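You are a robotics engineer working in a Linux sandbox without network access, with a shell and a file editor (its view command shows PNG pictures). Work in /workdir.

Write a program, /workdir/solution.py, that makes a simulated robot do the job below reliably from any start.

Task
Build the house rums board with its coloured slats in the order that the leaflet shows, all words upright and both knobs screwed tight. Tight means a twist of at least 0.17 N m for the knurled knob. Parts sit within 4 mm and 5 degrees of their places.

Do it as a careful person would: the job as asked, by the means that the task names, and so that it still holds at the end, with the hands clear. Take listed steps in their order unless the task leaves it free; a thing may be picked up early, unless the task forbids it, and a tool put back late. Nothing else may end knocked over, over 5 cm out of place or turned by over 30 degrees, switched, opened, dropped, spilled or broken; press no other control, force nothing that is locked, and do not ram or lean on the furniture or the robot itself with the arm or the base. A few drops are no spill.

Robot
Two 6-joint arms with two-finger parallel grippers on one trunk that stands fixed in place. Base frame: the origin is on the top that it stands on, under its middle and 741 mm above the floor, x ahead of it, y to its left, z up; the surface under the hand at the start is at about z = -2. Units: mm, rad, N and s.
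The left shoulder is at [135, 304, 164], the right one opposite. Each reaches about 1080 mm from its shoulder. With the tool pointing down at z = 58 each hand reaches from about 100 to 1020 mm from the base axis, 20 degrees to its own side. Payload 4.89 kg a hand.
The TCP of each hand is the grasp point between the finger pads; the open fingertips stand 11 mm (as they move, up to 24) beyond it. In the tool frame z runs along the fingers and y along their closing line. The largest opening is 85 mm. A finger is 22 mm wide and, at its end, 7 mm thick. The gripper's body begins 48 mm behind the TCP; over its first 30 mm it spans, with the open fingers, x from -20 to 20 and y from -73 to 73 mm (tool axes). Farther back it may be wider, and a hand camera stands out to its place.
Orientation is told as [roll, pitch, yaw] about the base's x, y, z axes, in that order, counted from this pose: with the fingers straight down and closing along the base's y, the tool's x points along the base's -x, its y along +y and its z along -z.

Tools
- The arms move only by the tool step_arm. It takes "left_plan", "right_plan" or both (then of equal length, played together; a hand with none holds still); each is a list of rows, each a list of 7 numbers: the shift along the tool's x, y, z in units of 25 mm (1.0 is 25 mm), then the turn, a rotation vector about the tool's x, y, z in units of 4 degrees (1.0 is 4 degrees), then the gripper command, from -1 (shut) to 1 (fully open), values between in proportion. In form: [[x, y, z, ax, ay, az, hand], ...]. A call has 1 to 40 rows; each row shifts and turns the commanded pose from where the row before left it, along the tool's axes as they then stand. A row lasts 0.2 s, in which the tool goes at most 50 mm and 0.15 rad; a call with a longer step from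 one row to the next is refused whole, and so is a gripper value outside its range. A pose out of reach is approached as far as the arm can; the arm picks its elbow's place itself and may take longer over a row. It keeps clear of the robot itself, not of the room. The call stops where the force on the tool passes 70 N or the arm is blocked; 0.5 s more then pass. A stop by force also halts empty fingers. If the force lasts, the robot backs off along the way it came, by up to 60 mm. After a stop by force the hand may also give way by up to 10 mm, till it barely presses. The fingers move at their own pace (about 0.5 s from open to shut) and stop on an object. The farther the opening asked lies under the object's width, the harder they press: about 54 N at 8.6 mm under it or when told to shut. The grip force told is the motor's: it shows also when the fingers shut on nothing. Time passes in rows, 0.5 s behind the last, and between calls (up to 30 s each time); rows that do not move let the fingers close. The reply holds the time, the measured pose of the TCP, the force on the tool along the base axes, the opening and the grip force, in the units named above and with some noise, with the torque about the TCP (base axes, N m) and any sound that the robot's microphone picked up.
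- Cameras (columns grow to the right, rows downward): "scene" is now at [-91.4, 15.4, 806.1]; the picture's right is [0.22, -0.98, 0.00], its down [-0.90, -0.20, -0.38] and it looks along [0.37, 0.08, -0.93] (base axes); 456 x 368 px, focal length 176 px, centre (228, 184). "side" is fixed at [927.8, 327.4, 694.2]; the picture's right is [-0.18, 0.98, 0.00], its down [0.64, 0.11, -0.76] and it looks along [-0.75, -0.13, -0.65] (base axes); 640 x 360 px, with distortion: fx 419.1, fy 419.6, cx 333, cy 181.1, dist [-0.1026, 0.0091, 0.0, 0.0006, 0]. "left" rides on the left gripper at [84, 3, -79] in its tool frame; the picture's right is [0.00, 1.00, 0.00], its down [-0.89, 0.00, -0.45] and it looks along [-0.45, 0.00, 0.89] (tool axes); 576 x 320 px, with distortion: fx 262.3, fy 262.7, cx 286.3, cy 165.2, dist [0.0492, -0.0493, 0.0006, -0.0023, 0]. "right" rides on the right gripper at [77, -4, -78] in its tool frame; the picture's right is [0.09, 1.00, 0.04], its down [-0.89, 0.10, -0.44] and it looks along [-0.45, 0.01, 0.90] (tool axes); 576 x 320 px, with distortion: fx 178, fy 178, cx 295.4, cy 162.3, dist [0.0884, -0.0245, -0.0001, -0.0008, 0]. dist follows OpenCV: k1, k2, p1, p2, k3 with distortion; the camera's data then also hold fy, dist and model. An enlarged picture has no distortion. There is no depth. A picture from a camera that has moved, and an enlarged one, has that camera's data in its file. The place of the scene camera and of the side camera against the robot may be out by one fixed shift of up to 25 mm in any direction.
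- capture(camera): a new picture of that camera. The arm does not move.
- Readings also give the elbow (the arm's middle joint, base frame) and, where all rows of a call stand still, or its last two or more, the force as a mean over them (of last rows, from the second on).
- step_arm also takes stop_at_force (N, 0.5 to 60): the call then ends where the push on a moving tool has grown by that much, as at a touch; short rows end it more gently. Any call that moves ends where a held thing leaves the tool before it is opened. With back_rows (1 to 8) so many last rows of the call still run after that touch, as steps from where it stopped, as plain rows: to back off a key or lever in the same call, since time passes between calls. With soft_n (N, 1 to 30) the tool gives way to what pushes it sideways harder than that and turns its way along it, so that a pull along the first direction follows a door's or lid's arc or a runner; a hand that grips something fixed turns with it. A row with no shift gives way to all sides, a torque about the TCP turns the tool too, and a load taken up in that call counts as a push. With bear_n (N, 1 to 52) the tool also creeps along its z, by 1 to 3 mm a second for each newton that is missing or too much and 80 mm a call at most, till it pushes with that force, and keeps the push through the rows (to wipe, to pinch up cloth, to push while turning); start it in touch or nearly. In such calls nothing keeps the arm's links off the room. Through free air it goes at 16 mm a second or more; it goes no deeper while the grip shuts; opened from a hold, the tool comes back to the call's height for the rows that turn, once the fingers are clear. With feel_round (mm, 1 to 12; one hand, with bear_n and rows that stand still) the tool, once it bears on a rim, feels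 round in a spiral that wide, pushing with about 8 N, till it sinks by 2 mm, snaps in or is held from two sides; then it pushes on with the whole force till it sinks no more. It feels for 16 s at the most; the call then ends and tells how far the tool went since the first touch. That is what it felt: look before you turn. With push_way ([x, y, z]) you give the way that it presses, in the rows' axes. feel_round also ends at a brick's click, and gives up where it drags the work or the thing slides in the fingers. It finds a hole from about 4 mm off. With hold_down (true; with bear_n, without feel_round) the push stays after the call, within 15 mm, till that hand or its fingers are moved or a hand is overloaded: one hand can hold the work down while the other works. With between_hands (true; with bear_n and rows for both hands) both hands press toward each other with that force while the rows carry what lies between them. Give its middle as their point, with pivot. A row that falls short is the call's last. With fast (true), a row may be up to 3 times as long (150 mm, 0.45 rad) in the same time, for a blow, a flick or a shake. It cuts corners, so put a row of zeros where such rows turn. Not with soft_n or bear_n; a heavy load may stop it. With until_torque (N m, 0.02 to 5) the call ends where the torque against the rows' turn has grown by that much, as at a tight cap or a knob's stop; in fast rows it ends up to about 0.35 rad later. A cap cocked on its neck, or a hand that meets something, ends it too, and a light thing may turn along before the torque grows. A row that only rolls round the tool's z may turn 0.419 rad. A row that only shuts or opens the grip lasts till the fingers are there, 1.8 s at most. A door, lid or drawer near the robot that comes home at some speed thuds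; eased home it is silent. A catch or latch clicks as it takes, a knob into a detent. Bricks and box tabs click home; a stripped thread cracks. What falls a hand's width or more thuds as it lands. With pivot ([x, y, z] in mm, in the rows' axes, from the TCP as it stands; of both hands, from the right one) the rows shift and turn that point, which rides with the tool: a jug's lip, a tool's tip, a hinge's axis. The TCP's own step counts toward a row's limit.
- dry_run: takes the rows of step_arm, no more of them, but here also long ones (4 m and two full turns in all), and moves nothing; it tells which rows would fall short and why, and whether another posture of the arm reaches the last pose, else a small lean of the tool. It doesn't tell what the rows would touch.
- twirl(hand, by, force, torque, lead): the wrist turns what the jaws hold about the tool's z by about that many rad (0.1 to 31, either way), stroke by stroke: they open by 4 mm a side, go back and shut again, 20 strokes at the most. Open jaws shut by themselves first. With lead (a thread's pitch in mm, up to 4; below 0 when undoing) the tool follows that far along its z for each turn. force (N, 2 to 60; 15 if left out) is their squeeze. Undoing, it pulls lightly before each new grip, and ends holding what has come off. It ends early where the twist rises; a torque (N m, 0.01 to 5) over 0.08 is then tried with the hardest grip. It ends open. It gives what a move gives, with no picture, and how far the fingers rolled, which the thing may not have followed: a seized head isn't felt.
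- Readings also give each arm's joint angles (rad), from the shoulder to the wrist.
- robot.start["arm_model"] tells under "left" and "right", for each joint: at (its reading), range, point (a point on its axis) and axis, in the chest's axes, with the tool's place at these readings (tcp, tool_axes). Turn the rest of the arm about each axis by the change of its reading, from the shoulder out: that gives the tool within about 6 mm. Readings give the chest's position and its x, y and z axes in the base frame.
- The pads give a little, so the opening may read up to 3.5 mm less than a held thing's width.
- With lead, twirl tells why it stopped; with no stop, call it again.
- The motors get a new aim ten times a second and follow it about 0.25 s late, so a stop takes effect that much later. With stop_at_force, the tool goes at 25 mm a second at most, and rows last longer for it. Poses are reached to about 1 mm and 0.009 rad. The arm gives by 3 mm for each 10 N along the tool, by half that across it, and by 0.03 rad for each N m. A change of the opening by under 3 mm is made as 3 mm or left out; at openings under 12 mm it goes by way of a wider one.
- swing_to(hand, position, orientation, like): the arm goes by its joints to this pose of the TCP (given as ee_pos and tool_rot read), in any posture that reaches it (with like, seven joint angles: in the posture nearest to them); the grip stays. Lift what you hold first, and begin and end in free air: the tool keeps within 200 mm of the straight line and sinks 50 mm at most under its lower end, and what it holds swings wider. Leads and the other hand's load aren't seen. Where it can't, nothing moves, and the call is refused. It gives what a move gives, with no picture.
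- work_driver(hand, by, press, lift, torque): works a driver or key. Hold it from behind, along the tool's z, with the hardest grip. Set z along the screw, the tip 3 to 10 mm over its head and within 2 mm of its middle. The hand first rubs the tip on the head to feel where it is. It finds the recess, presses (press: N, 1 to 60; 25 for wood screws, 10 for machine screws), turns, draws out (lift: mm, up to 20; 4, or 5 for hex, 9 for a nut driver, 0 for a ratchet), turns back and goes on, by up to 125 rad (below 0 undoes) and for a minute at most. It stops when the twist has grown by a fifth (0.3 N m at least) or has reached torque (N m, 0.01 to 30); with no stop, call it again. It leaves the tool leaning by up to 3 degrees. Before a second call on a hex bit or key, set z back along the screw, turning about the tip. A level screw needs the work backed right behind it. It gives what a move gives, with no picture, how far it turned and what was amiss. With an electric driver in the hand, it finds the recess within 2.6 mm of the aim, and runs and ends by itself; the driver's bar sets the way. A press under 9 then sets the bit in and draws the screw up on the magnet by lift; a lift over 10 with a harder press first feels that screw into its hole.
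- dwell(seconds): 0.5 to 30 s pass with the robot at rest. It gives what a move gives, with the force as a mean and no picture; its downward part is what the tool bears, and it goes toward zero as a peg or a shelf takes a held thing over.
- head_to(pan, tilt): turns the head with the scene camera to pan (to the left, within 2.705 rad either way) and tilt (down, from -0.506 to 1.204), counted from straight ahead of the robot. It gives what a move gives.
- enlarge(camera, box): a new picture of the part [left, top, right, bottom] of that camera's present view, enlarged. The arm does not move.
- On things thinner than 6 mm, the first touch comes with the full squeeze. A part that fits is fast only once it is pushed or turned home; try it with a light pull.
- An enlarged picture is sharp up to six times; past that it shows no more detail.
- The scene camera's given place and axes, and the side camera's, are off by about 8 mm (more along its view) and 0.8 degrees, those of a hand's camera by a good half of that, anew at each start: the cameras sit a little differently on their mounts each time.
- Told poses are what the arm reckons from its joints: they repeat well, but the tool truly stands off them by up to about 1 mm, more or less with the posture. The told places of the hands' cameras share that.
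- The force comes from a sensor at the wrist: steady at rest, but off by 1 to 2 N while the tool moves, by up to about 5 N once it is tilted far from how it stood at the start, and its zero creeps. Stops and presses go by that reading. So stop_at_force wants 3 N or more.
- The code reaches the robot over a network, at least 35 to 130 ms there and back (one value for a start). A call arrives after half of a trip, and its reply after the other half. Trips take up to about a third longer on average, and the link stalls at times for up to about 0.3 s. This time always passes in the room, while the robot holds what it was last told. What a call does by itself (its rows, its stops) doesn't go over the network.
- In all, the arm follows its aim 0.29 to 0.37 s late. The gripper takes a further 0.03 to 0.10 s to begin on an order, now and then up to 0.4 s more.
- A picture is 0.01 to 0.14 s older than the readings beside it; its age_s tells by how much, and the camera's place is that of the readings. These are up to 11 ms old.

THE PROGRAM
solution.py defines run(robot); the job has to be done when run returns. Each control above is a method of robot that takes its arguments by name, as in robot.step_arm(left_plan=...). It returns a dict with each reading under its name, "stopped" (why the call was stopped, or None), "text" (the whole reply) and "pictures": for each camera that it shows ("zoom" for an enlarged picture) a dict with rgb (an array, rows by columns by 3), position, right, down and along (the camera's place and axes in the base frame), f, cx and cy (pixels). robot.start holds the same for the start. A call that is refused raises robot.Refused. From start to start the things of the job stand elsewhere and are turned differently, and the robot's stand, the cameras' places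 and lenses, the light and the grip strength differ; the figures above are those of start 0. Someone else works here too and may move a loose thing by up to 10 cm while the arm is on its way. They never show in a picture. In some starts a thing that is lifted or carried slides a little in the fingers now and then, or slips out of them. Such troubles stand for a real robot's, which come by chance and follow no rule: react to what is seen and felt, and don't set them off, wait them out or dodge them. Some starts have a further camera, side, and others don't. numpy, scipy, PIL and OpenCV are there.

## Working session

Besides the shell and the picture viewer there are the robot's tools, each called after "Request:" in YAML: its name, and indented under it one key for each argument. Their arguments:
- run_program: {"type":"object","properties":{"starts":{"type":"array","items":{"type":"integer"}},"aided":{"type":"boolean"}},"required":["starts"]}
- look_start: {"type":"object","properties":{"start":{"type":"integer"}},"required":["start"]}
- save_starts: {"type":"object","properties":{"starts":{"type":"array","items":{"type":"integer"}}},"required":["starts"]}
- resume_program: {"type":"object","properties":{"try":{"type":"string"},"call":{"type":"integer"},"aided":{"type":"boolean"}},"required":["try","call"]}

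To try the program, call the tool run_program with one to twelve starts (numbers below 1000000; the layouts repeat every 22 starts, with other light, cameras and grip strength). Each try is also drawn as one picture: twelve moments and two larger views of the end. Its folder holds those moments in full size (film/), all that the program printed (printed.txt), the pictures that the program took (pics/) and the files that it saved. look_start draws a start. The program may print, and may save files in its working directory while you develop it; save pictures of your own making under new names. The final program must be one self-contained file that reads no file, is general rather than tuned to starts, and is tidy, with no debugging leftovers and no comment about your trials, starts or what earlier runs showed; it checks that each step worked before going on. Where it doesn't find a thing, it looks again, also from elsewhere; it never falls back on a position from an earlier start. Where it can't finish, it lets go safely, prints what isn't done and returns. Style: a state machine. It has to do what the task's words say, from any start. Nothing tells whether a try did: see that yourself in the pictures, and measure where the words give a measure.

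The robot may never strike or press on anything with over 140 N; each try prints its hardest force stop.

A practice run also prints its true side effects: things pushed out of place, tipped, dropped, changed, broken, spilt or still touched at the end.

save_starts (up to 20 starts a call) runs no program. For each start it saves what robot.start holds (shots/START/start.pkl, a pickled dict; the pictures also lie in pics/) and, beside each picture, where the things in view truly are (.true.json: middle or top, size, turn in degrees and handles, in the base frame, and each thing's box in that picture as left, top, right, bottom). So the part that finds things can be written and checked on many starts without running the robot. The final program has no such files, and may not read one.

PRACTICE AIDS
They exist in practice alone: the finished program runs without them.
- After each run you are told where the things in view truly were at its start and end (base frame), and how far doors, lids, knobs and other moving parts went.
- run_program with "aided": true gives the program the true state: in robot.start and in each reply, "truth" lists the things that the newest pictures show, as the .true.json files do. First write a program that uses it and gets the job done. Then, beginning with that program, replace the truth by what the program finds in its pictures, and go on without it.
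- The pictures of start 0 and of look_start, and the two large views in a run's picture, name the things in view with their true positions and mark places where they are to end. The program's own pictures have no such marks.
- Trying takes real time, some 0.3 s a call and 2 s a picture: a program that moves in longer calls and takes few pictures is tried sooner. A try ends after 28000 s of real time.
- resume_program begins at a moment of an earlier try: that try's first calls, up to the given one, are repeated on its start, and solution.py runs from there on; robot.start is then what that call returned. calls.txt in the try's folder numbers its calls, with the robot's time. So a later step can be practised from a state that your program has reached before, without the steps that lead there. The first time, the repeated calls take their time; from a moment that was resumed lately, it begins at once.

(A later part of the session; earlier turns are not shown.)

```bash
cd /workdir && cat dev/src/50_bench.py dev/src/70_steps.py
```

```text
# ------------------------------------------------------------------------------ the table's map

WORK_MIDDLE, WORK_EXTENT = np.array([300.0, 0.0, 0.0]), (420, 620)
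ON_TABLE = (6, 6, 0, 0, 0, 0.06)     # how a thing that stands on the table may differ from a guess
ASLANT = (6, 6, 6, 0.1, 0.1, 0.1)    # the same for a part that fell
RESTING_HEIGHTS = (0, 16, 38)       # of the table, the slat block, and the foot or the post block
LEAST_SUPPORT = 0.5
NEARBY = (250, 250)                 # the region in which a thing that was moved is looked for

# The head's mast and the arms' base plates.
FIXTURES = [Box(Pose(), (-25, -25, 0), (25, 25, 320)), Box(Pose(), (-50, -50, 0), (50, 50, 15)),
            Box(Pose(300 * Z, turn(-0.25 * Y)), (-25, -35, 0), (25, 35, 550)),
            *(Box(Pose((60, y, -9)), *block(204, 204, 9)) for y in (-423, 423))]

# Where the leaflet draws the slats, from the lowest up: in steps 3 to 7, and in the finished board.
SLATS_IN_STEPS = [(49.5, 216.8, 0), (150.5, 222.8, 0), (-151.5, 141.3, 0), (-51, 147.5, 0), (50, 153.5, 0)]
SLATS_IN_RESULT = [(-26.5, 36 + 7.7 * row, 0) for row in range(5)]
SLAT_RIDGE = np.linspace((-70, 0, SLAT_HEIGHT), (70, 0, SLAT_HEIGHT), 41)


def pair_colours(wanted, offered):
    """For each wanted shade the index of the offered one like it, whatever the light on the two sets."""
    sets = [(np.array(own) - np.mean(own, 0)) * (0.7, 0.7, 1) for own in (wanted, offered)]
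    wanted, offered = (own / np.sqrt((own ** 2).sum(1).mean()) for own in sets)
    return linear_sum_assignment(((wanted[:, None] - offered) ** 2).sum(-1))[1].tolist()


class Bench:
    """What is known of the table and the things on it."""

    def __init__(self):
        self.size, self.table = np.ones(1), 0.0
        self.leaflet = Part("leaflet", LEAFLET, np.ones(1))
        self.foot, self.rail = Part("foot", FOOT, self.size), Part("rail", RAIL, self.size)
        self.slat_block = Part("slat block", SLAT_BLOCK, self.size)
        self.post_block = Part("post block", POST_BLOCK, self.size)
        self.slats = [Part("slat", SLAT, self.size, holder=self.slat_block) for _ in range(5)]
        self.posts = [Part("post", POST, self.size, holder=self.post_block) for _ in range(2)]
        self.knobs = [Part("knob", KNOB, self.size) for _ in range(2)]
        self.parts = [self.leaflet, self.foot, self.slat_block, self.post_block, self.rail,
                      *self.slats, *self.posts, *self.knobs]
        self.missing, self.strays, self.tints = set(), set(), {}

    def forget(self):
        """Starts from a packed kit whose things are still to be found."""
        for index, slat in enumerate(self.slats):
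            slat.local = Pose(self.size * (0, (index - 2) * SLOT_PITCH, SLOT_FLOOR))
        for index, post in enumerate(self.posts):
            post.local = Pose(self.size * (0, (index - 0.5) * POST_PITCH, SOCKET_FLOOR))
        self.missing = {part for part in self.parts if not part.holder}

    def uproot(self, part):
        """From now on the part is a stray, which may lie anywhere and on any side."""
        part.haunts.append(part.pose)
        self.strays.add(part)

    def lose(self, part):
        part.give_to(None)
        self.missing.add(part)

    def with_riders(self, part):
        return [part, *(rider for rider in self.parts if rider.holder is part)]

    def landmarks(self, part):
        """What shows where a part is. Of the board these are foot and posts; the rest has too much play."""
        return [own for own in self.with_riders(part) if part is not self.foot or own.shape in (FOOT, POST)]

    def known(self, but=()):
        return [part for part in self.parts if not (part in self.missing or part.holder in self.missing or part in but)]

    def solids(self, but=()):
        return [solid for part in self.known(but) for solid in part.solids]

    def obstacles(self, but=()):
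        table = Box(Pose(self.table * Z), (-2000, -2000, -500), (2000, 2000, 0))
        return [table, *FIXTURES, *(hull for part in self.known(but) for hull in part.hulls)]

    def free_places(self, part):
        """Poses in which the part could stand on the table, well within both arms' reach."""
        spots = np.array(list(itertools.product(range(160, 500, 20), range(-300, 301, 20), [self.table], [0])))
        spots, things = spots[length(abs(spots) - (60, 420, 0, 0)) > 290], self.obstacles([part])[1:]
        room = np.minimum(clearance(spots, things), clearance(spots + (0, 0, 150, 30), things))
        places = []
        for _ in range(3):
            spot = spots[np.argmax(room)]
            room[length(spots - spot) < 90] = 0
            places += [upright(spot[:3], yaw) for yaw in np.radians(range(0, 360, 45))]
        return places

    def support(self, parts, picture, share=0.15):
        """How well the picture bears out the parts' places, from 0 to 1. It must show that share of them."""
        solids = self.solids(parts) + [solid for part in parts for solid in part.solids]
        matches = [Match(part, picture, solids, 0) for part in parts]
        hits, seen, facing = np.sum([(match.hits, len(match.points), match.facing) for match in matches], 0)
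        return hits / max(seen, share * facing, 1)

    def refine(self, part, pictures, spread=ON_TABLE, reaches=(6, 3, 2), frame=None, also=()):
        """Fits a part with all that rides on it. Returns the support of the first picture."""
        group = self.landmarks(part)
        fit(group, pictures, [part.freedom(spread, frame), *also], self.known(), reaches)
        return self.support(group, pictures[0])

    def unexplained(self, picture, stray):
        """A copy of the picture in which the edges of all known things but the stray count for little."""
        view, solids = copy(picture), self.solids([stray])
        view.weights = np.ones_like(picture.weights)
        hollows = [Part("hollows", shape, self.size, holder=holder)
                   for shape, holder in ((SLOTS, self.slat_block), (SOCKETS, self.post_block))]
        for part in self.known([stray]) + hollows:
            match = Match(part, picture, solids, 0)
            strokes = np.round(16 * (match.strokes - 0.5)).astype(np.int32)
            cv2.polylines(view.weights, list(strokes), False, 0.35, round(1.5 * match.tolerance), shift=4)
        return view

    def stands_out(self, part, picture):
        """Whether the hue where the part is taken to be differs from that of the table around it."""
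        points = part.flesh[picture.shows(part.flesh, self.solids(self.with_riders(part)))]
        around = level(part.middle) + circle(length(part.corners[0] - part.middle) + 20, self.table, count=24)
        gaps = length((picture.shades_at(points) - picture.shade_of(around))[:, 1:]) if len(points) else 0
        return np.median(gaps) > (0.25 if part.shape is KNOB else 0.08)

    def stands_free(self, part):
        return (all(solid.distance(part.middle) > -3 for solid in self.solids(self.with_riders(part)))
                and all(length(level(part.middle - decoy)) > 35 for decoy in part.decoys))

    def merit(self, part, picture):
        """The support for a part that is looked for."""
        support = self.support(self.landmarks(part), picture, 0.45)
        return support * (self.stands_free(part) and (part in self.strays or self.stands_out(part, picture)))

    def search(self, part, picture, middle=WORK_MIDDLE, extent=WORK_EXTENT):
        """Slides and turns a thing, as it lies, to its best place in a region. Returns the merit of that place."""
        part.pose = part.pose.shifted(level(middle - part.middle))
        top, best = part.top, (0, part.pose)
        yaws = [0] if part.shape is KNOB else np.radians(np.arange(-90, 90, 2.5))
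        poses = [part.pose.turned(yaw * top.R[:, 2], top.p) for yaw in yaws]
        others = self.solids(self.with_riders(part))
        if part in self.strays:     # it may lie on the low things
            others = [*FIXTURES, *self.solids([part, self.foot, self.post_block, *self.with_riders(self.slat_block)])]
        for _, part.pose in scan(part, picture, top, extent, 1.5 if part.shape is KNOB else 2.5, poses, others):
            self.refine(part, [picture], ASLANT if part in self.strays else ON_TABLE, (6, 5, 3, 2))
            best = max(best, (self.merit(part, picture), part.pose), key=first)
        merit, part.pose = best
        return merit

    def settle(self, part, tries):
        """Takes the best of the (merit, pose) pairs, if it is good enough. Else the part keeps the first pose."""
        merit, pose = max(tries, key=first)
        found = merit >= (min(0.45 + 0.05 * len(part.decoys), 0.6) if part in self.strays else part.shape.sure)
        part.pose = pose if found else tries[0][1]
        if found:
            self.missing.discard(part)
        return found

    def sweep(self, part, picture, heights, *region):
        """Searches for a stray on each of its sides, and at each height over the table. Yields (merit, pose)."""
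        rolls = {KNOB: [0], POST: [np.pi / 2]}.get(part.shape, [0, np.pi / 2])
        for roll, height in itertools.product(rolls, heights):
            part.lay(turn(roll * X), self.table + height)
            yield self.search(part, picture, *region), part.pose

    def recall(self, part, picture):
        """Tries the places where a stray has been, or was to go. A post can stick aslant in a socket."""
        guesses = [part.pose, *part.haunts]
        if part.shape is POST:
            guesses += [haunt.shifted(15 * Z).turned(tilt, haunt(28 * Z))
                        for haunt in part.haunts for angle in (0.1, 0.2, 0.3) for tilt in circle(angle, 0)]
        for part.pose in guesses:
            self.refine(part, [picture], ASLANT, (10, 6, 3, 2))
            yield self.merit(part, picture), part.pose

    def find(self, part, picture, *region):
        """Looks for a missing thing in a wide view. Unless it is a stray, it stands upright on the table."""
        before = (0, part.pose)
        if part not in self.strays:
            part.lay(np.eye(3), self.table)
            return self.settle(part, [before, (self.search(part, picture, *region), part.pose)])
        view = self.unexplained(picture, part)
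        if part in self.tints:      # no other thing has its colour
            alike = length(view.tints - self.tints[part]) < 0.4 * length(self.tints[part])
            alike = ndimage.binary_dilation(ndimage.binary_opening(alike, np.ones((2, 2))), iterations=4)
            view.weights = np.maximum(0.7 * view.weights, alike)
        return self.settle(part, [before, *self.recall(part, view), *self.sweep(part, view, RESTING_HEIGHTS, *region)])

    def weigh(self, part, views, guesses, reaches):
        """Fits each guess to all views, and keeps the one that explains the most edges with the fewest misses."""
        tries = []
        for part.pose in guesses:
            self.refine(part, views, np.multiply(ASLANT, 2), reaches)
            matches = [Match(part, view, self.solids([part]), 0) for view in views]
            tries.append((sum(match.hits - 0.5 * len(match.points) for match in matches), part.pose))
        part.pose = max(tries, key=first)[1]

    def ground(self, part):
        """A part that seems to lie about level does so, on a surface next to it or as deep as it stood before."""
        if length(part.tilt) < 0.15 and np.ptp(part.corners @ np.cross(Z, part.tilt)) < 7:
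            part.pose = part.pose.turned(part.tilt, part.middle)
            floors = [box.corners[:, 2].max() for box in self.obstacles([part]) if box.distance(part.flesh).min() < 8]
            shift = min(np.array([*floors, *(haunt.p[2] for haunt in part.haunts)]) - part.corners[:, 2].min(), key=abs)
            part.pose = part.pose.shifted(shift * Z * (abs(shift) < 4))

    def reading(self, part, picture):
        """Over zero where the words on the face toward the camera stand upright, else under it.

        A slat's word begins with a tall capital. The gap between the rail's words is right of the middle.
        """
        high, toward = part.shape.core[1], unit(picture.pose.p - part.middle) @ part.pose.R[:, 1]
        right, up = np.meshgrid(np.linspace(-56, 56, 161), np.linspace(-12.6, 12.6, 37))
        face = np.sign(toward) * np.dstack([-right, np.full(up.shape, high[1])])
        points = part.at(np.dstack([face, up + high[2] / 2]))
        seen = ndimage.binary_erosion(picture.shows(points, self.solids([part])), np.ones((1, 11)), border_value=1)
        strokes = seen * abs(ndimage.gaussian_filter(picture.shades_at(points)[..., 0], 1, (0, 1)))
        ink = np.clip(strokes / (np.percentile(strokes, 95) + 1e-6) - 0.3, 1e-6, 0.4)
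        if part.shape is SLAT:
            right, up = (values - np.average(values, weights=ink) for values in (right, up))
        pattern = -right * (up ** 2 if part.shape is SLAT else abs(abs(right) - 6) < 2.5)
        return np.average(pattern, weights=ink) * abs(toward) * seen.mean() ** 2

    def identify(self, part, pictures):
        """Finds from several pictures just how a stray lies. Returns whether it is there at all."""
        views = [self.unexplained(picture, part) for picture in pictures]
        middle, guesses = part.middle, [part.pose]
        extent = [length(part.corners[0] - middle) + 35] * 2
        for view in views[:2]:
            guesses.append(max(self.recall(part, view), key=first)[1])
            guesses += [pose for _, pose in self.sweep(part, view, (8, 27, *RESTING_HEIGHTS), middle, extent)]
        self.weigh(part, views, guesses, (10, 7, 4, 2))
        for reaches in (10, 6, 3), (5, 3, 2, 1):
            unrolled = turn(part.tilt @ part.pose.R * part.shape.axis)
            self.weigh(part, views, [part.pose, *(part.spun(unrolled @ axes) for axes in part.shape.lookalikes)], reaches)
        if np.mean(sorted(self.support([part], view) for view in views)[-2:]) < LEAST_SUPPORT:
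            part.decoys.append(middle)
            return False
        self.ground(part)
        if part.shape in (SLAT, RAIL) and sum(self.reading(part, view) for view in views) < 0:
            part.pose = part.spun(turn(np.pi * Y))
        return True

    def track(self, part, picture):
        """Finds a thing where it was, or near there if it has been moved."""
        tries = [(0, part.pose), (self.refine(part, [picture]) + 0.05, part.pose)]
        return self.settle(part, [*tries, (self.search(part, picture, part.middle, NEARBY), part.pose)])

    def find_size(self, picture):
        """Sets the kit's size to what the foot seems to have in the picture."""
        tries = []
        for self.size[:] in (0.93, 1.0, 1.07):
            self.search(self.foot, picture)
            support = self.refine(self.foot, [picture], reaches=(10, 6, 3), also=[numbers_freedom(self.size, [0.04])])
            tries.append((support, self.size[0]))
        self.size[:] = max(tries)[1]

    def find_leaflet(self, camera):
        """Returns a close-up of the leaflet, or None."""
        leaflet, view = self.leaflet, camera.capture()
        planes = [upright((x, 0, self.table), yaw) @ SHEET
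                  for x in range(340, 860, 35) for yaw in np.radians(range(-130, -49, 8))]
        hits = [hit for plane in planes for hit in scan(leaflet, view, plane @ Pose(150 * Y), (750, 400), 7, [plane])]
        leaflet.pose = max(hits, key=first)[1]
        fit([leaflet], [view], [leaflet.freedom((20, 20, 20, 0, 0, 0.08))], reaches=(20, 12, 8))
        view = camera.close_up(leaflet.corners)
        fit([leaflet], [view], [leaflet.freedom((10, 10, 10, 0.03, 0.03, 0.04))], reaches=(8, 5, 3))
        if self.support([leaflet], view, 0.5) < 0.7:
            return None
        eye = view.pose.p
        stretch = (eye[2] - self.table) / (eye[2] - leaflet.pose.p[2])      # it stands on the table
        leaflet.pose = Pose(eye + stretch * (leaflet.pose.p - eye), leaflet.pose.R)
        leaflet.size *= stretch
        self.missing.discard(leaflet)
        return view

    def drawn_shades(self, picture, places):
        stroke = np.linspace((-10, 1.9, 0), (10, -1.9, 0), 15)
        return [picture.shade_of(self.leaflet.at(stroke + place)) for place in places]

    def slat_shades(self, picture):
        return [picture.shade_of(slat.at(SLAT_RIDGE)) for slat in self.slats]

    def note_tints(self, picture):
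        for slat in set(self.slats) & set(self.known(self.strays)):
            self.tints[slat] = np.median(sample(picture.tints, picture.project(slat.at(SLAT_RIDGE))), 0)

# ------------------------------------------------------------------------ the steps of the build

# tool: the TCP's pose in the part's axes. direct: whether the part can be put in with this grip.
Grip = namedtuple("Grip", "tool width direct")

HALF_TURNS = (0, np.pi)
LEANS = np.radians((0, -15, 15, -30, 30, 45))
BETWEEN_POSTS = 82.0    # how far under the posts' shoulders the TCP can go


class Step:
    """One part's way to its seat."""
    anchors = ()            # the points of the part at which it may be gripped
    spins = HALF_TURNS      # the ways in which the part may be turned on its seat
    release = 0.0           # height over the seat at which the part is let go
    look_height = 6.0       # height over the entry from which the joint is seen well
    play = 2.5              # how far the part may be off and still go in

    def __init__(self, bench, part, name, place, entry):
        self.bench, self.part, self.name = bench, part, name
        self.size = bench.size[0]
        self.place = self.size * np.array(place)
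        self.entry = self.size * entry      # height over the seat at which the part meets the board
        self.grips = list(self.list_grips())
        self.failures = Counter()           # by arm, grip and target
        self.done = False

    @property
    def frame(self):
        return self.bench.foot.pose

    @property
    def seats(self):
        return [upright(self.place, spin) for spin in self.spins]

    def seated(self, height=3.5):
        """Whether the part is in its place, or at most that far over it."""
        misses = [(self.frame @ seat).inverse() @ self.part.pose for seat in self.seats]
        return any(length(miss.p[:2]) < 4 and abs(miss.p[2]) < height and miss.angle_to(Pose()) < 0.08
                   for miss in misses)

    def list_grips(self):
        """Grips from all sides. The fingertips stay short of the faces that they point at: those may lie on something."""
        low, high = self.size * self.part.shape.low, self.size * self.part.shape.high
        for anchor, axes, lean in itertools.product(self.anchors, CUBE_TURNS, LEANS):
            width = abs(axes[:, 1]) @ (high - low)
            tool = Pose(self.size * np.array(anchor), axes @ turn(lean * Y)) @ Pose((12 - FINGERTIP) * Z)
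            tips, way, margin = tool(rectangle(22, 0, FINGERTIP)), tool.R[:, 2], self.tip_margin(width)
            tool = tool.shifted(np.maximum(low + margin - tips.min(0), 0) * (way < -0.1)
                                + np.minimum(high - margin - tips.max(0), 0) * (way > 0.1))
            if width + FINGER_ROOM < FULL_OPENING:
                yield Grip(tool, width, self.suits(tool))

    def tip_margin(self, width):
        return 2.5

    def suits(self, tool):
        return tool.R[2, 2] < -0.99

    def postures(self, grip):
        """How the part may be set on the table, on its way."""
        return [Pose()]

    def joint(self):
        """Points around what is to be seen as the part goes in."""
        return self.part.corners

    def fit_joint(self, views, also):
        self.bench.refine(self.bench.foot, views, (1, 1, 0, 0, 0, 0), (3, 2, 1), also=also)


class PostStep(Step):
    anchors = [(0, 0, POST_HEIGHT - 16), (0, 0, POST_HEIGHT / 2), (0, 0, POST_HEIGHT / 4)]
    play = 0.9

    def __init__(self, bench, part, name, side):
        super().__init__(bench, part, name, (side * SOCKET_PLACE, 0, SOCKET_FLOOR), FOOT_HEIGHT - SOCKET_FLOOR)
        self.spins = (np.pi if side > 0 else 0,)

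    def suits(self, tool):
        return tool.R[2, 2] < -0.95 and tool.p[2] > 0.8 * POST_HEIGHT

    def joint(self):
        return self.part.at(rectangle(40, 40, -5))


class SlatStep(Step):
    OFFSET = 19.5       # held this far off its middle, the slat lets gripper and camera in between the posts
    HEM = 11.5          # fingers on its faces stay this far from its lower edge, which stands in a slot
    anchors = [(x, 0, SLAT_HEIGHT / 2) for x in (-80, -65, -45, -OFFSET, OFFSET, 45, 65, 80)]

    def __init__(self, bench, part, name, row):
        height = FOOT_HEIGHT + row * SLAT_HEIGHT
        super().__init__(bench, part, name, (0, 0, height), SOCKET_FLOOR + POST_HEIGHT - height)
        self.release = max(0.0, self.entry - BETWEEN_POSTS - FINGERTIP - self.HEM)

    def list_grips(self):
        """By its thin edges it can only be taken squarely."""
        return (grip for grip in super().list_grips() if grip.width < 15 or abs(grip.tool.R[1, 2]) > 0.99)

    def tip_margin(self, width):
        return self.HEM if width < 15 else 1.2

    def suits(self, tool):
        return super().suits(tool) and abs(tool.p @ tool.R[:, 0] + self.size * self.OFFSET) < 1


class RailStep(Step):
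    anchors = [(x, 0, RAIL_HEIGHT / 2) for x in (0, -60, 60)]

    def __init__(self, bench, part, name):
        super().__init__(bench, part, name, (0, 0, SOCKET_FLOOR + POST_HEIGHT), STUD_TOP - POST_HEIGHT)

    def suits(self, tool):
        return tool.R[2, 2] < -0.95 and abs(tool.p[0]) < 10


class KnobStep(Step):
    anchors = [(0, 0, KNOB_HEIGHT / 2)]
    spins = np.radians(range(0, 360, 30))
    look_height = 28.0
    play = 1.8

    def __init__(self, bench, part, name, post):
        self.post = post
        thread = STUD_TOP - POST_HEIGHT - RAIL_HEIGHT
        super().__init__(bench, part, name, -thread * Z, thread)

    @property
    def frame(self):
        return Pose(self.post.at(np.array([STUD_PLACE, 0, STUD_TOP])))

    def seated(self, height=3.5):
        miss = self.part.pose.p - self.frame(self.place)
        return length(miss[:2]) < 6 and abs(miss[2]) < height

    def list_grips(self):
        return (grip._replace(tool=upright(0 * Z, spin) @ grip.tool)
                for grip in super().list_grips() for spin in self.spins[:3])

    def postures(self, grip):
        """A knob that is upside down is turned over by way of its side."""
        if self.part.up[2] >= 0:
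            return [Pose()]
        return [Pose(self.size * KNOB_WIDTH / 2 * Z, turn(side * np.pi / 2 * grip.tool.R[:, 1])) for side in (-1, 1)]

    def joint(self):
        return np.vstack([self.part.corners, self.frame(rectangle(30, 30, -10))])

    def fit_joint(self, views, also):
        """The rail can hold a post aslant in its socket."""
        super().fit_joint(views[1:], also)
        self.bench.refine(self.post, views, (0, 0, 0, 0.015, 0.015, 0), (5, 3, 1.5, 1), self.post.pose)
```

```bash
cd /workdir && cat dev/src/75_plan.py; sed -n 1,270p dev/src/80_job.py
```

```text
# ------------------------------------------------------------------------------------ planning

HOVER = Pose(-75 * Z)       # from this far behind its grip a part is looked at
LIFT = 36.0                 # frees a part from its block
MEETING_PLACES = np.array([(450, -80, 430), (450, 80, 430), (350, 0, 430.0)])
BOARD, OTHER_HAND, TABLE = TARGETS = "board", "other hand", "table"

# seat: where the part is to go, in the step's frame.
Plan = namedtuple("Plan", "arm grip target seat")


class Room:
    """What an arm has to keep clear of: some blocks, itself, and the other arm, parked unless its balls are given."""

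    def __init__(self, arm, boxes, partner=None):
        self.arm, self.boxes, self.alone = arm, boxes, partner is None
        self.partner = arm.partner.balls(arm.partner.rest, FULL_OPENING) if self.alone else partner

    def gaps(self, pose, opening, load):
        hand, links = hand_balls(pose, opening, load), self.arm.link_balls(pose)
        moving = np.vstack([hand, *links[1:]])
        return np.concatenate([clearance(moving, self.boxes), spacing(moving, self.partner) - 6,
                               self.arm.own_gaps(pose, np.vstack([hand, links[4]])) - 8])

    def strain(self, pose, opening=FULL_OPENING, load=()):
        """How awkward a pose is for the arm; infinite where it can't be taken."""
        if not (self.arm.spans(pose) and self.arm.spans(pose @ HOVER)):
            return np.inf
        gaps = self.gaps(pose, opening, load)
        if gaps.min() < 1:
            return np.inf
        _, radius, _, _, roll, twist = self.arm.polar(pose)
        return (np.maximum(1 - gaps / 25, 0) ** 2).sum() + ((radius - 480) / 300) ** 2 + roll ** 4 + (twist / 3) ** 4

    def reaches(self, goal, *further, load=(), start=None):
        """Whether the way is open from the start, or from where the arm is, to the goal and straight on from there."""
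        arm = self.arm
        if any(self.gaps(pose, 0, load).min() < 0 for pose in arm.route(start or arm.aim, goal, load)[:-1]):
            return False
        if self.alone:
            arm.partner.park()
        return arm.can_follow(arm.route(arm.aim, goal, load), *further)


class Planner:
    """Picks the arm, the grip and the seat for a step's part, as things stand."""

    def __init__(self, step):
        bench, self.step, self.part = step.bench, step, step.part
        self.obstacles = bench.obstacles()
        self.others = bench.obstacles([self.part])
        self.beside_board = bench.obstacles([self.part, *bench.with_riders(bench.foot)])
        self.free_places = bench.free_places(self.part)

    def meetings(self, arm, grip):
        """Poses in which to hold the part out. The hand points away from its shoulder, and must be able to back off."""
        part = self.part
        low, high = part.size * part.shape.core
        footprint = Box(Pose(), low - 500 * Z, high + 500 * Z)
        if part.shape is KNOB or footprint.distance((grip.tool @ HOVER)(FINGERTIP * Z)) < 26:
            return []
        return [upright(spot, arm.polar(fingers_down(spot))[0] - bearing(grip.tool.R[:, 2]) + aside) @ Pose(-high[2] / 2 * Z)
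                for spot in MEETING_PLACES for aside in (-0.7, -0.35, 0, 0.35, 0.7)]

    def seats(self, arm, grip, target):
        if target == BOARD:
            return self.step.seats if grip.direct else []
        rests = (place @ posture for place in self.free_places for posture in self.step.postures(grip))
        return [self.step.frame.inverse() @ pose for pose in (rests if target == TABLE else self.meetings(arm, grip))]

    def delivery(self, plan):
        """The tool's pose just over the seat, and the part's points in the tool's axes."""
        local = self.part.local if self.part.holder is plan.arm else plan.grip.tool.inverse()
        height = max(3.0, self.step.release * (plan.target == BOARD))
        return self.step.frame @ plan.seat.shifted(height * Z) @ local.inverse(), local(self.part.skin)

    def rooms(self, arm, target, giver):
        """For the way to the part, and for the way with it."""
        return Room(arm, self.obstacles, giver), Room(arm, self.beside_board if target == BOARD else self.others)

    def options(self, arm, target, pose, giver=None):
        """Yields cost and plan of each way to move the part from that pose. giver: balls of an arm that holds it out."""
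        before, after = self.rooms(arm, target, giver)
        held = self.part.holder is arm
        for grip in [arm.hold] if held else (grip for grip in self.step.grips if grip.direct or target != BOARD):
            pick, opening, failures = pose @ grip.tool, grip.width + FINGER_ROOM, self.step.failures[arm, grip, target]
            lean = np.arccos(np.clip(-pick.R[2, 2], -1, 1))
            if failures > 1 or not held and (lean > 1.35 or abs(pick.R[2, 1]) > 0.7):
                continue
            lever = length(level(pose(self.part.size * self.part.shape.core.mean(0)) - pick(12 * Z)))
            cost = 0 if held else 3 * (lean + failures) + (lever / 55) ** 4 + before.strain(pick, opening)
            for seat in self.seats(arm, grip, target) if np.isfinite(cost) else ():
                plan = Plan(arm, grip, target, seat)
                place, load = self.delivery(plan)
                total = cost + after.strain(place, opening, load)
                if target == OTHER_HAND and np.isfinite(total):
                    sequels = self.options(arm.partner, BOARD, self.step.frame @ seat, arm.balls(place, opening))
                    total += min(map(first, sequels), default=np.inf)
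                if np.isfinite(total):
                    yield total, plan

    def best(self, arms, target, giver=None):
        """The easiest plan whose ways are open, or None."""
        blocked = set()
        options = [option for arm in arms for option in self.options(arm, target, self.part.pose, giver)]
        for _, plan in sorted(options, key=first):
            if plan[:2] in blocked:
                continue
            before, after = self.rooms(plan.arm, target, giver)
            pick = None if self.part.holder is plan.arm else self.part.pose @ plan.grip.tool
            place, load = self.delivery(plan)
            if pick and not before.reaches(pick @ HOVER, pick):
                blocked.add(plan[:2])
            elif giver is not None or after.reaches(place, load=load, start=pick and pick.shifted(LIFT * Z)):
                return plan
        return None


# ------------------------------------------------------------------------------------- the job

TIGHT = 0.27            # N m; well over the 0.17 that is asked, since the reading is noisy
PATIENCE = 8            # setbacks in a row
IN_HAND = (1.5, 0.3, 2.0, 0.005, 0.02, 0.004)       # how a held part may be off, in the tool's axes
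HEAD_DRIFT = (3, 3, 3, 0.002, 0.002, 0)
NUDGES = [(0, 0), (0, 0), (1, 0), (-1, 0), (0, 1), (0, -1), (1, 1), (-1, -1), (1, -1), (-1, 1), (2, 0), (-2, 0)]
WORK_AREA = np.array([(-60, -330, 0), (-60, 330, 0), (150, 600, 0), (150, -500, 0), (650, 600, 0), (550, -400, 230.0)])
LOOKOUTS = np.array([(130, 0, 0), (-40, 180, 0), (-40, -180, 0), (330, 0, 0), (530, 0, 0),
                     (330, 350, 0), (330, -350, 0), (550, 350, 0), (550, -350, 0.0)])


class Job:
    """The state machine. Each state is a method that returns the next one, or raises a Setback."""

    def __init__(self, robot):
        self.robot = robot
        self.arms = [Arm(robot, "right"), Arm(robot, "left")]
        self.arms[1].partner, self.arms[0].partner = self.arms
        self.head = Camera(robot, "scene")
        self.bench = Bench()
        self.calibrated = []        # cameras
        self.steps = []
        self.wanted = []            # the slats' shades in the leaflet, from the lowest up
        self.detour = None          # a later step whose part has to be set aside first
        self.plan = None
        self.tries = 0              # at putting in the part that is held
        self.gauged = False         # whether a touch has told how deep that part hangs
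        self.setbacks = 0

    def run(self):
        state = self.find_foot
        while state:
            try:
                state = state()
            except (Setback, self.robot.Refused) as setback:
                print(f"Setback: {setback}")
                self.setbacks += 1
                state = self.recover if self.setbacks <= PATIENCE else self.finish

    @property
    def step(self):
        return self.detour or next((step for step in self.steps if not step.done), None)

    def miss(self, part):
        if part.holder not in self.arms:
            self.bench.uproot(part)
            self.bench.lose(part)
        raise Setback(f"the {part.name} is not where it should be")

    def park_arms(self):
        for arm in sorted(self.arms, key=lambda arm: bool(arm.load)):
            arm.park()

    def look_at(self, target, distance, yaws, leans=(0,)):
        """Brings a hand's camera to where it sees the target past the fingers. Returns the camera, or None."""
        offset = Pose((0.29 * distance - 80, 0, 79 - 0.96 * distance))
        rooms = [Room(arm, self.bench.obstacles()) for arm in self.arms if not arm.load]
        for lean in leans:
            poses = [fingers_down(target, yaw, lean) @ offset for yaw in yaws]
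            options = [(room.strain(pose) + 2 * room.arm.parked, room, pose) for room in rooms for pose in poses]
            for cost, room, pose in sorted(options, key=first):
                if np.isfinite(cost) and room.reaches(pose):
                    room.arm.opening = FULL_OPENING
                    room.arm.travel(pose)
                    return room.arm.camera
        return None

    def head_view(self, parts):
        view = self.head.close_up(np.vstack([part.corners for part in parts]))
        view.covers = [solid for arm in self.arms if not arm.parked for solid in arm.solids()]
        return view

    # States: calibrating the cameras on the foot.

    def find_foot(self):
        bench = self.bench
        self.park_arms()
        self.robot.head_to(pan=0.0, tilt=1.15)
        view = self.head.mosaic(WORK_AREA)
        bench.forget()
        bench.find_leaflet(self.head)
        bench.find_size(view)
        if not bench.find(bench.foot, view):
            raise Setback("the foot is not to be seen")
        bench.find(bench.post_block, view)
        return self.calibrate_hand

    def calibrate_hand(self):
        """Views of the foot from all sides tell the camera's place but for its height; the fingers tell that."""
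        bench, foot = self.bench, self.bench.foot
        arm = self.arms[len(self.calibrated)]
        arm.camera.error[:] = 0
        arm.opening = FULL_OPENING
        middle = level(foot.pose.p) + bench.table * Z
        azimuth = arm.polar(fingers_down(middle))[0]
        sweep = [fingers_down(middle + 160 * Z, azimuth + twist) for twist in np.linspace(-2.4, 2.4, 17)]
        low = 170 if all(np.isfinite(Room(arm, bench.obstacles()).strain(pose)) for pose in sweep) else 230
        views, places, fingers = [], [], []
        for twist, height in ((-2.36, 300), (-2.36, low), (-0.79, low), (0.79, low), (2.36, low), (2.36, low + 130)):
            arm.travel(fingers_down(middle + height * Z, azimuth + twist), 0 if views else SKYLINE)
            view = arm.camera.close_up(foot.corners, 25 if views else 50)
            bench.search(foot, view, foot.pose.p, NEARBY)
            if bench.refine(foot, [view], (6, 6, 15, 0, 0, 0.03), (10, 6, 3)) < 0.6:
                raise Setback("the foot is not where it was")
            lift = (bench.table - foot.pose.p[2]) * Z
            view.shift(lift)
            foot.pose = foot.pose.shifted(lift)
            views.append(view)
            places.append(foot.pose.p)
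            if height == low:
                fingers.append(arm.camera.finger_view())
        foot.pose = Pose(np.mean(places[1:5], 0), foot.pose.R)
        for view, place in zip(views[1:5], places[1:5]):
            view.shift((foot.pose.p - place) / 4)
        bench.refine(foot, views, reaches=(12, 8, 4, 2, 1.5), also=[
            numbers_freedom(bench.size, [0.04]), numbers_freedom(arm.camera.error, (6, 6, 6, 0.01, 0.01, 0.01))])
        if min(bench.support([foot], view) for view in views) < 0.6:
            raise Setback("the views of the foot don't agree")
        lift = finger_depth(fingers) / (len(self.calibrated) + 1)
        self.calibrated.append(arm.camera)
        for camera in self.calibrated:
            camera.error[:3] -= camera.mount.R.T @ (lift * Z)
        bench.table += lift
        foot.pose = foot.pose.shifted(lift * Z)
        arm.park()
        return self.calibrate_hand if len(self.calibrated) < 2 else self.calibrate_head

    def calibrate_head(self):
        bench, foot = self.bench, self.bench.foot
        view, true = self.head.close_up(foot.corners, 60), foot.pose
        bench.forget()
        bench.search(foot, view, true.p, NEARBY)
        shift, foot.pose = true.p - foot.pose.p, true
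        if length(shift) > 70:
            self.calibrated.pop()
            raise Setback("head and hand see the foot in different places")
        view.shift(shift)
        fit([foot], [view], [numbers_freedom(self.head.error, (10, 10, 20, 0.008, 0.008, 0.01))], reaches=(10, 6, 3))
        bench.track(foot, view)
        self.calibrated.append(self.head)
        return self.survey

    # States: finding out how things stand.

    def survey(self):
        bench = self.bench
        self.park_arms()
        view = self.head.mosaic(WORK_AREA)
        if bench.leaflet in bench.missing or bench.support([bench.leaflet], view) < LEAST_SUPPORT:
            bench.find_leaflet(self.head)
        for part in bench.known([bench.leaflet]):
            if not part.holder and bench.refine(part, [view]) < 0.65:
                bench.lose(part)
        self.find_missing(view)
        bench.note_tints(view)
        return self.locate

    def find_missing(self, view, *region):
        for part in sorted(self.bench.parts[1:], key=self.bench.strays.__contains__):
            if part in self.bench.missing:
                self.bench.find(part, view, *region)

    @property
    def lacking(self):
        """The missing things without which the work can't go on."""
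        bench, step = self.bench, self.step
        return bench.missing & {bench.foot, *((step.part, step.part.holder) if step else (bench.slat_block, bench.post_block))}

    def locate(self):
        if self.lacking:
            return self.look_around
        if not self.step:
            return self.inspect if self.steps else self.read
        return self.examine if self.step.part in self.bench.strays and not self.step.part.holder else self.choose

    def look_around(self):
        """Looks with the hands' cameras for what the head doesn't see."""
        for spot in LOOKOUTS:
            camera = self.look_at(spot, 420, np.radians(range(0, 360, 45)))
            if camera:
                self.find_missing(camera.capture(), spot, NEARBY)
            if not self.lacking:
                return self.locate
        for part in self.lacking:
            part.decoys.clear()
        raise Setback(f"not to be found: {', '.join(part.name for part in self.lacking)}")

    def examine(self):
        """Finds out from two sides how a part lies that has fallen or been set down."""
        part, views = self.step.part, []
        for side in (-90, 90, 0, 180):
            yaws = bearing(part.pose.R @ part.shape.axis) + np.radians(side + np.array([0, -30, 30]))
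            camera = len(views) < 2 and self.look_at(part.middle, 280, yaws, (-0.4, 0))
            if camera:
                views.append(camera.close_up(part.corners, 25))
        if self.bench.identify(part, [*views, self.head_view([part])]):
            return self.choose
        if len(part.decoys) > PATIENCE:
            self.miss(part)
        self.bench.lose(part)
        return self.survey

    def read(self):
        """Takes the slats' order from the leaflet and lists the steps."""
        bench = self.bench
        page = bench.find_leaflet(self.head)
        view = self.head.close_up(bench.slat_block.corners, 25)
        if not page or bench.refine(bench.slat_block, [view]) < LEAST_SUPPORT:
            raise Setback("the leaflet or the slats are not to be seen")
        offered = bench.slat_shades(view)
        self.wanted = bench.drawn_shades(page, SLATS_IN_STEPS)
        order = pair_colours(self.wanted, offered)
        if order != pair_colours(bench.drawn_shades(page, SLATS_IN_RESULT), offered):
            raise Setback("the leaflet's pictures don't agree")
        self.steps = [PostStep(bench, post, f"post {index + 1}", 2 * index - 1) for index, post in enumerate(bench.posts)]
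        self.steps += [SlatStep(bench, bench.slats[index], f"slat {row + 1}", row) for row, index in enumerate(order)]
        self.steps += [RailStep(bench, bench.rail, "rail")]
        self.steps += [KnobStep(bench, knob, f"knob {index + 1}", bench.posts[index]) for index, knob in enumerate(bench.knobs)]
        self.setbacks = 0
        return self.locate

    # States: fetching a part.

    def choose(self):
        """A part that no arm can put in from where it is goes by way of the other hand, or of a free place."""
        step, part = self.step, self.step.part
        held = part.holder in self.arms
        if not held and step.seated() and part.shape is not KNOB:
            return self.check
        planner = Planner(step)
        for target in [TABLE] if self.detour else TARGETS:
            self.plan = planner.best([part.holder] if held else self.arms, target)
            if self.plan:
                return self.carry if held else self.approach
        return self.make_room

    def make_room(self):
        """Has the waiting part set aside that stands nearest to the one that can't be taken."""
        part = self.step.part
        gaps = [(min(hull.distance(part.flesh).min() for hull in step.part.hulls), step)
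                for step in self.steps if not step.done and step.part in self.bench.known([part])]
        gap, step = min(gaps, key=first, default=(np.inf, None))
        self.detour = step if gap < 35 and not self.detour else None
        if not self.detour:
            raise Setback(f"no arm can take the {part.name} to its place")
        return self.locate

    def sight(self, arm, part):
        """Fits a part that waits to be taken to pictures from the hand. Returns how far its grip has moved."""
        bench = self.bench
        before = part.pose @ self.plan.grip.tool
        untouched = part not in bench.strays
        if untouched and not bench.track(part.holder or part, arm.camera.capture()):
            raise Setback(f"the {(part.holder or part).name} is not where it was")
        view, start, tries = arm.camera.close_up(part.corners, 15), part.pose, []
        for spin in HALF_TURNS if part.shape is POST and untouched else (0,):
            part.pose = start @ upright(0 * Z, spin)
            tries.append((bench.refine(part, [view], (2, 2, 0, 0, 0, 0.02), (3, 2, 1)), part.pose))
        support, part.pose = max(tries, key=first)
        after = part.pose @ self.plan.grip.tool
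        moved = length(after.p - before.p) + (part.shape is not KNOB) * 50 * after.angle_to(before)
        if support < 0.45 and moved < 15:
            self.miss(part)
        return moved

    def approach(self):
        arm, grip, part = self.plan.arm, self.plan.grip, self.step.part
        arm.opening = grip.width + FINGER_ROOM
        arm.travel(part.pose @ grip.tool @ HOVER)
```

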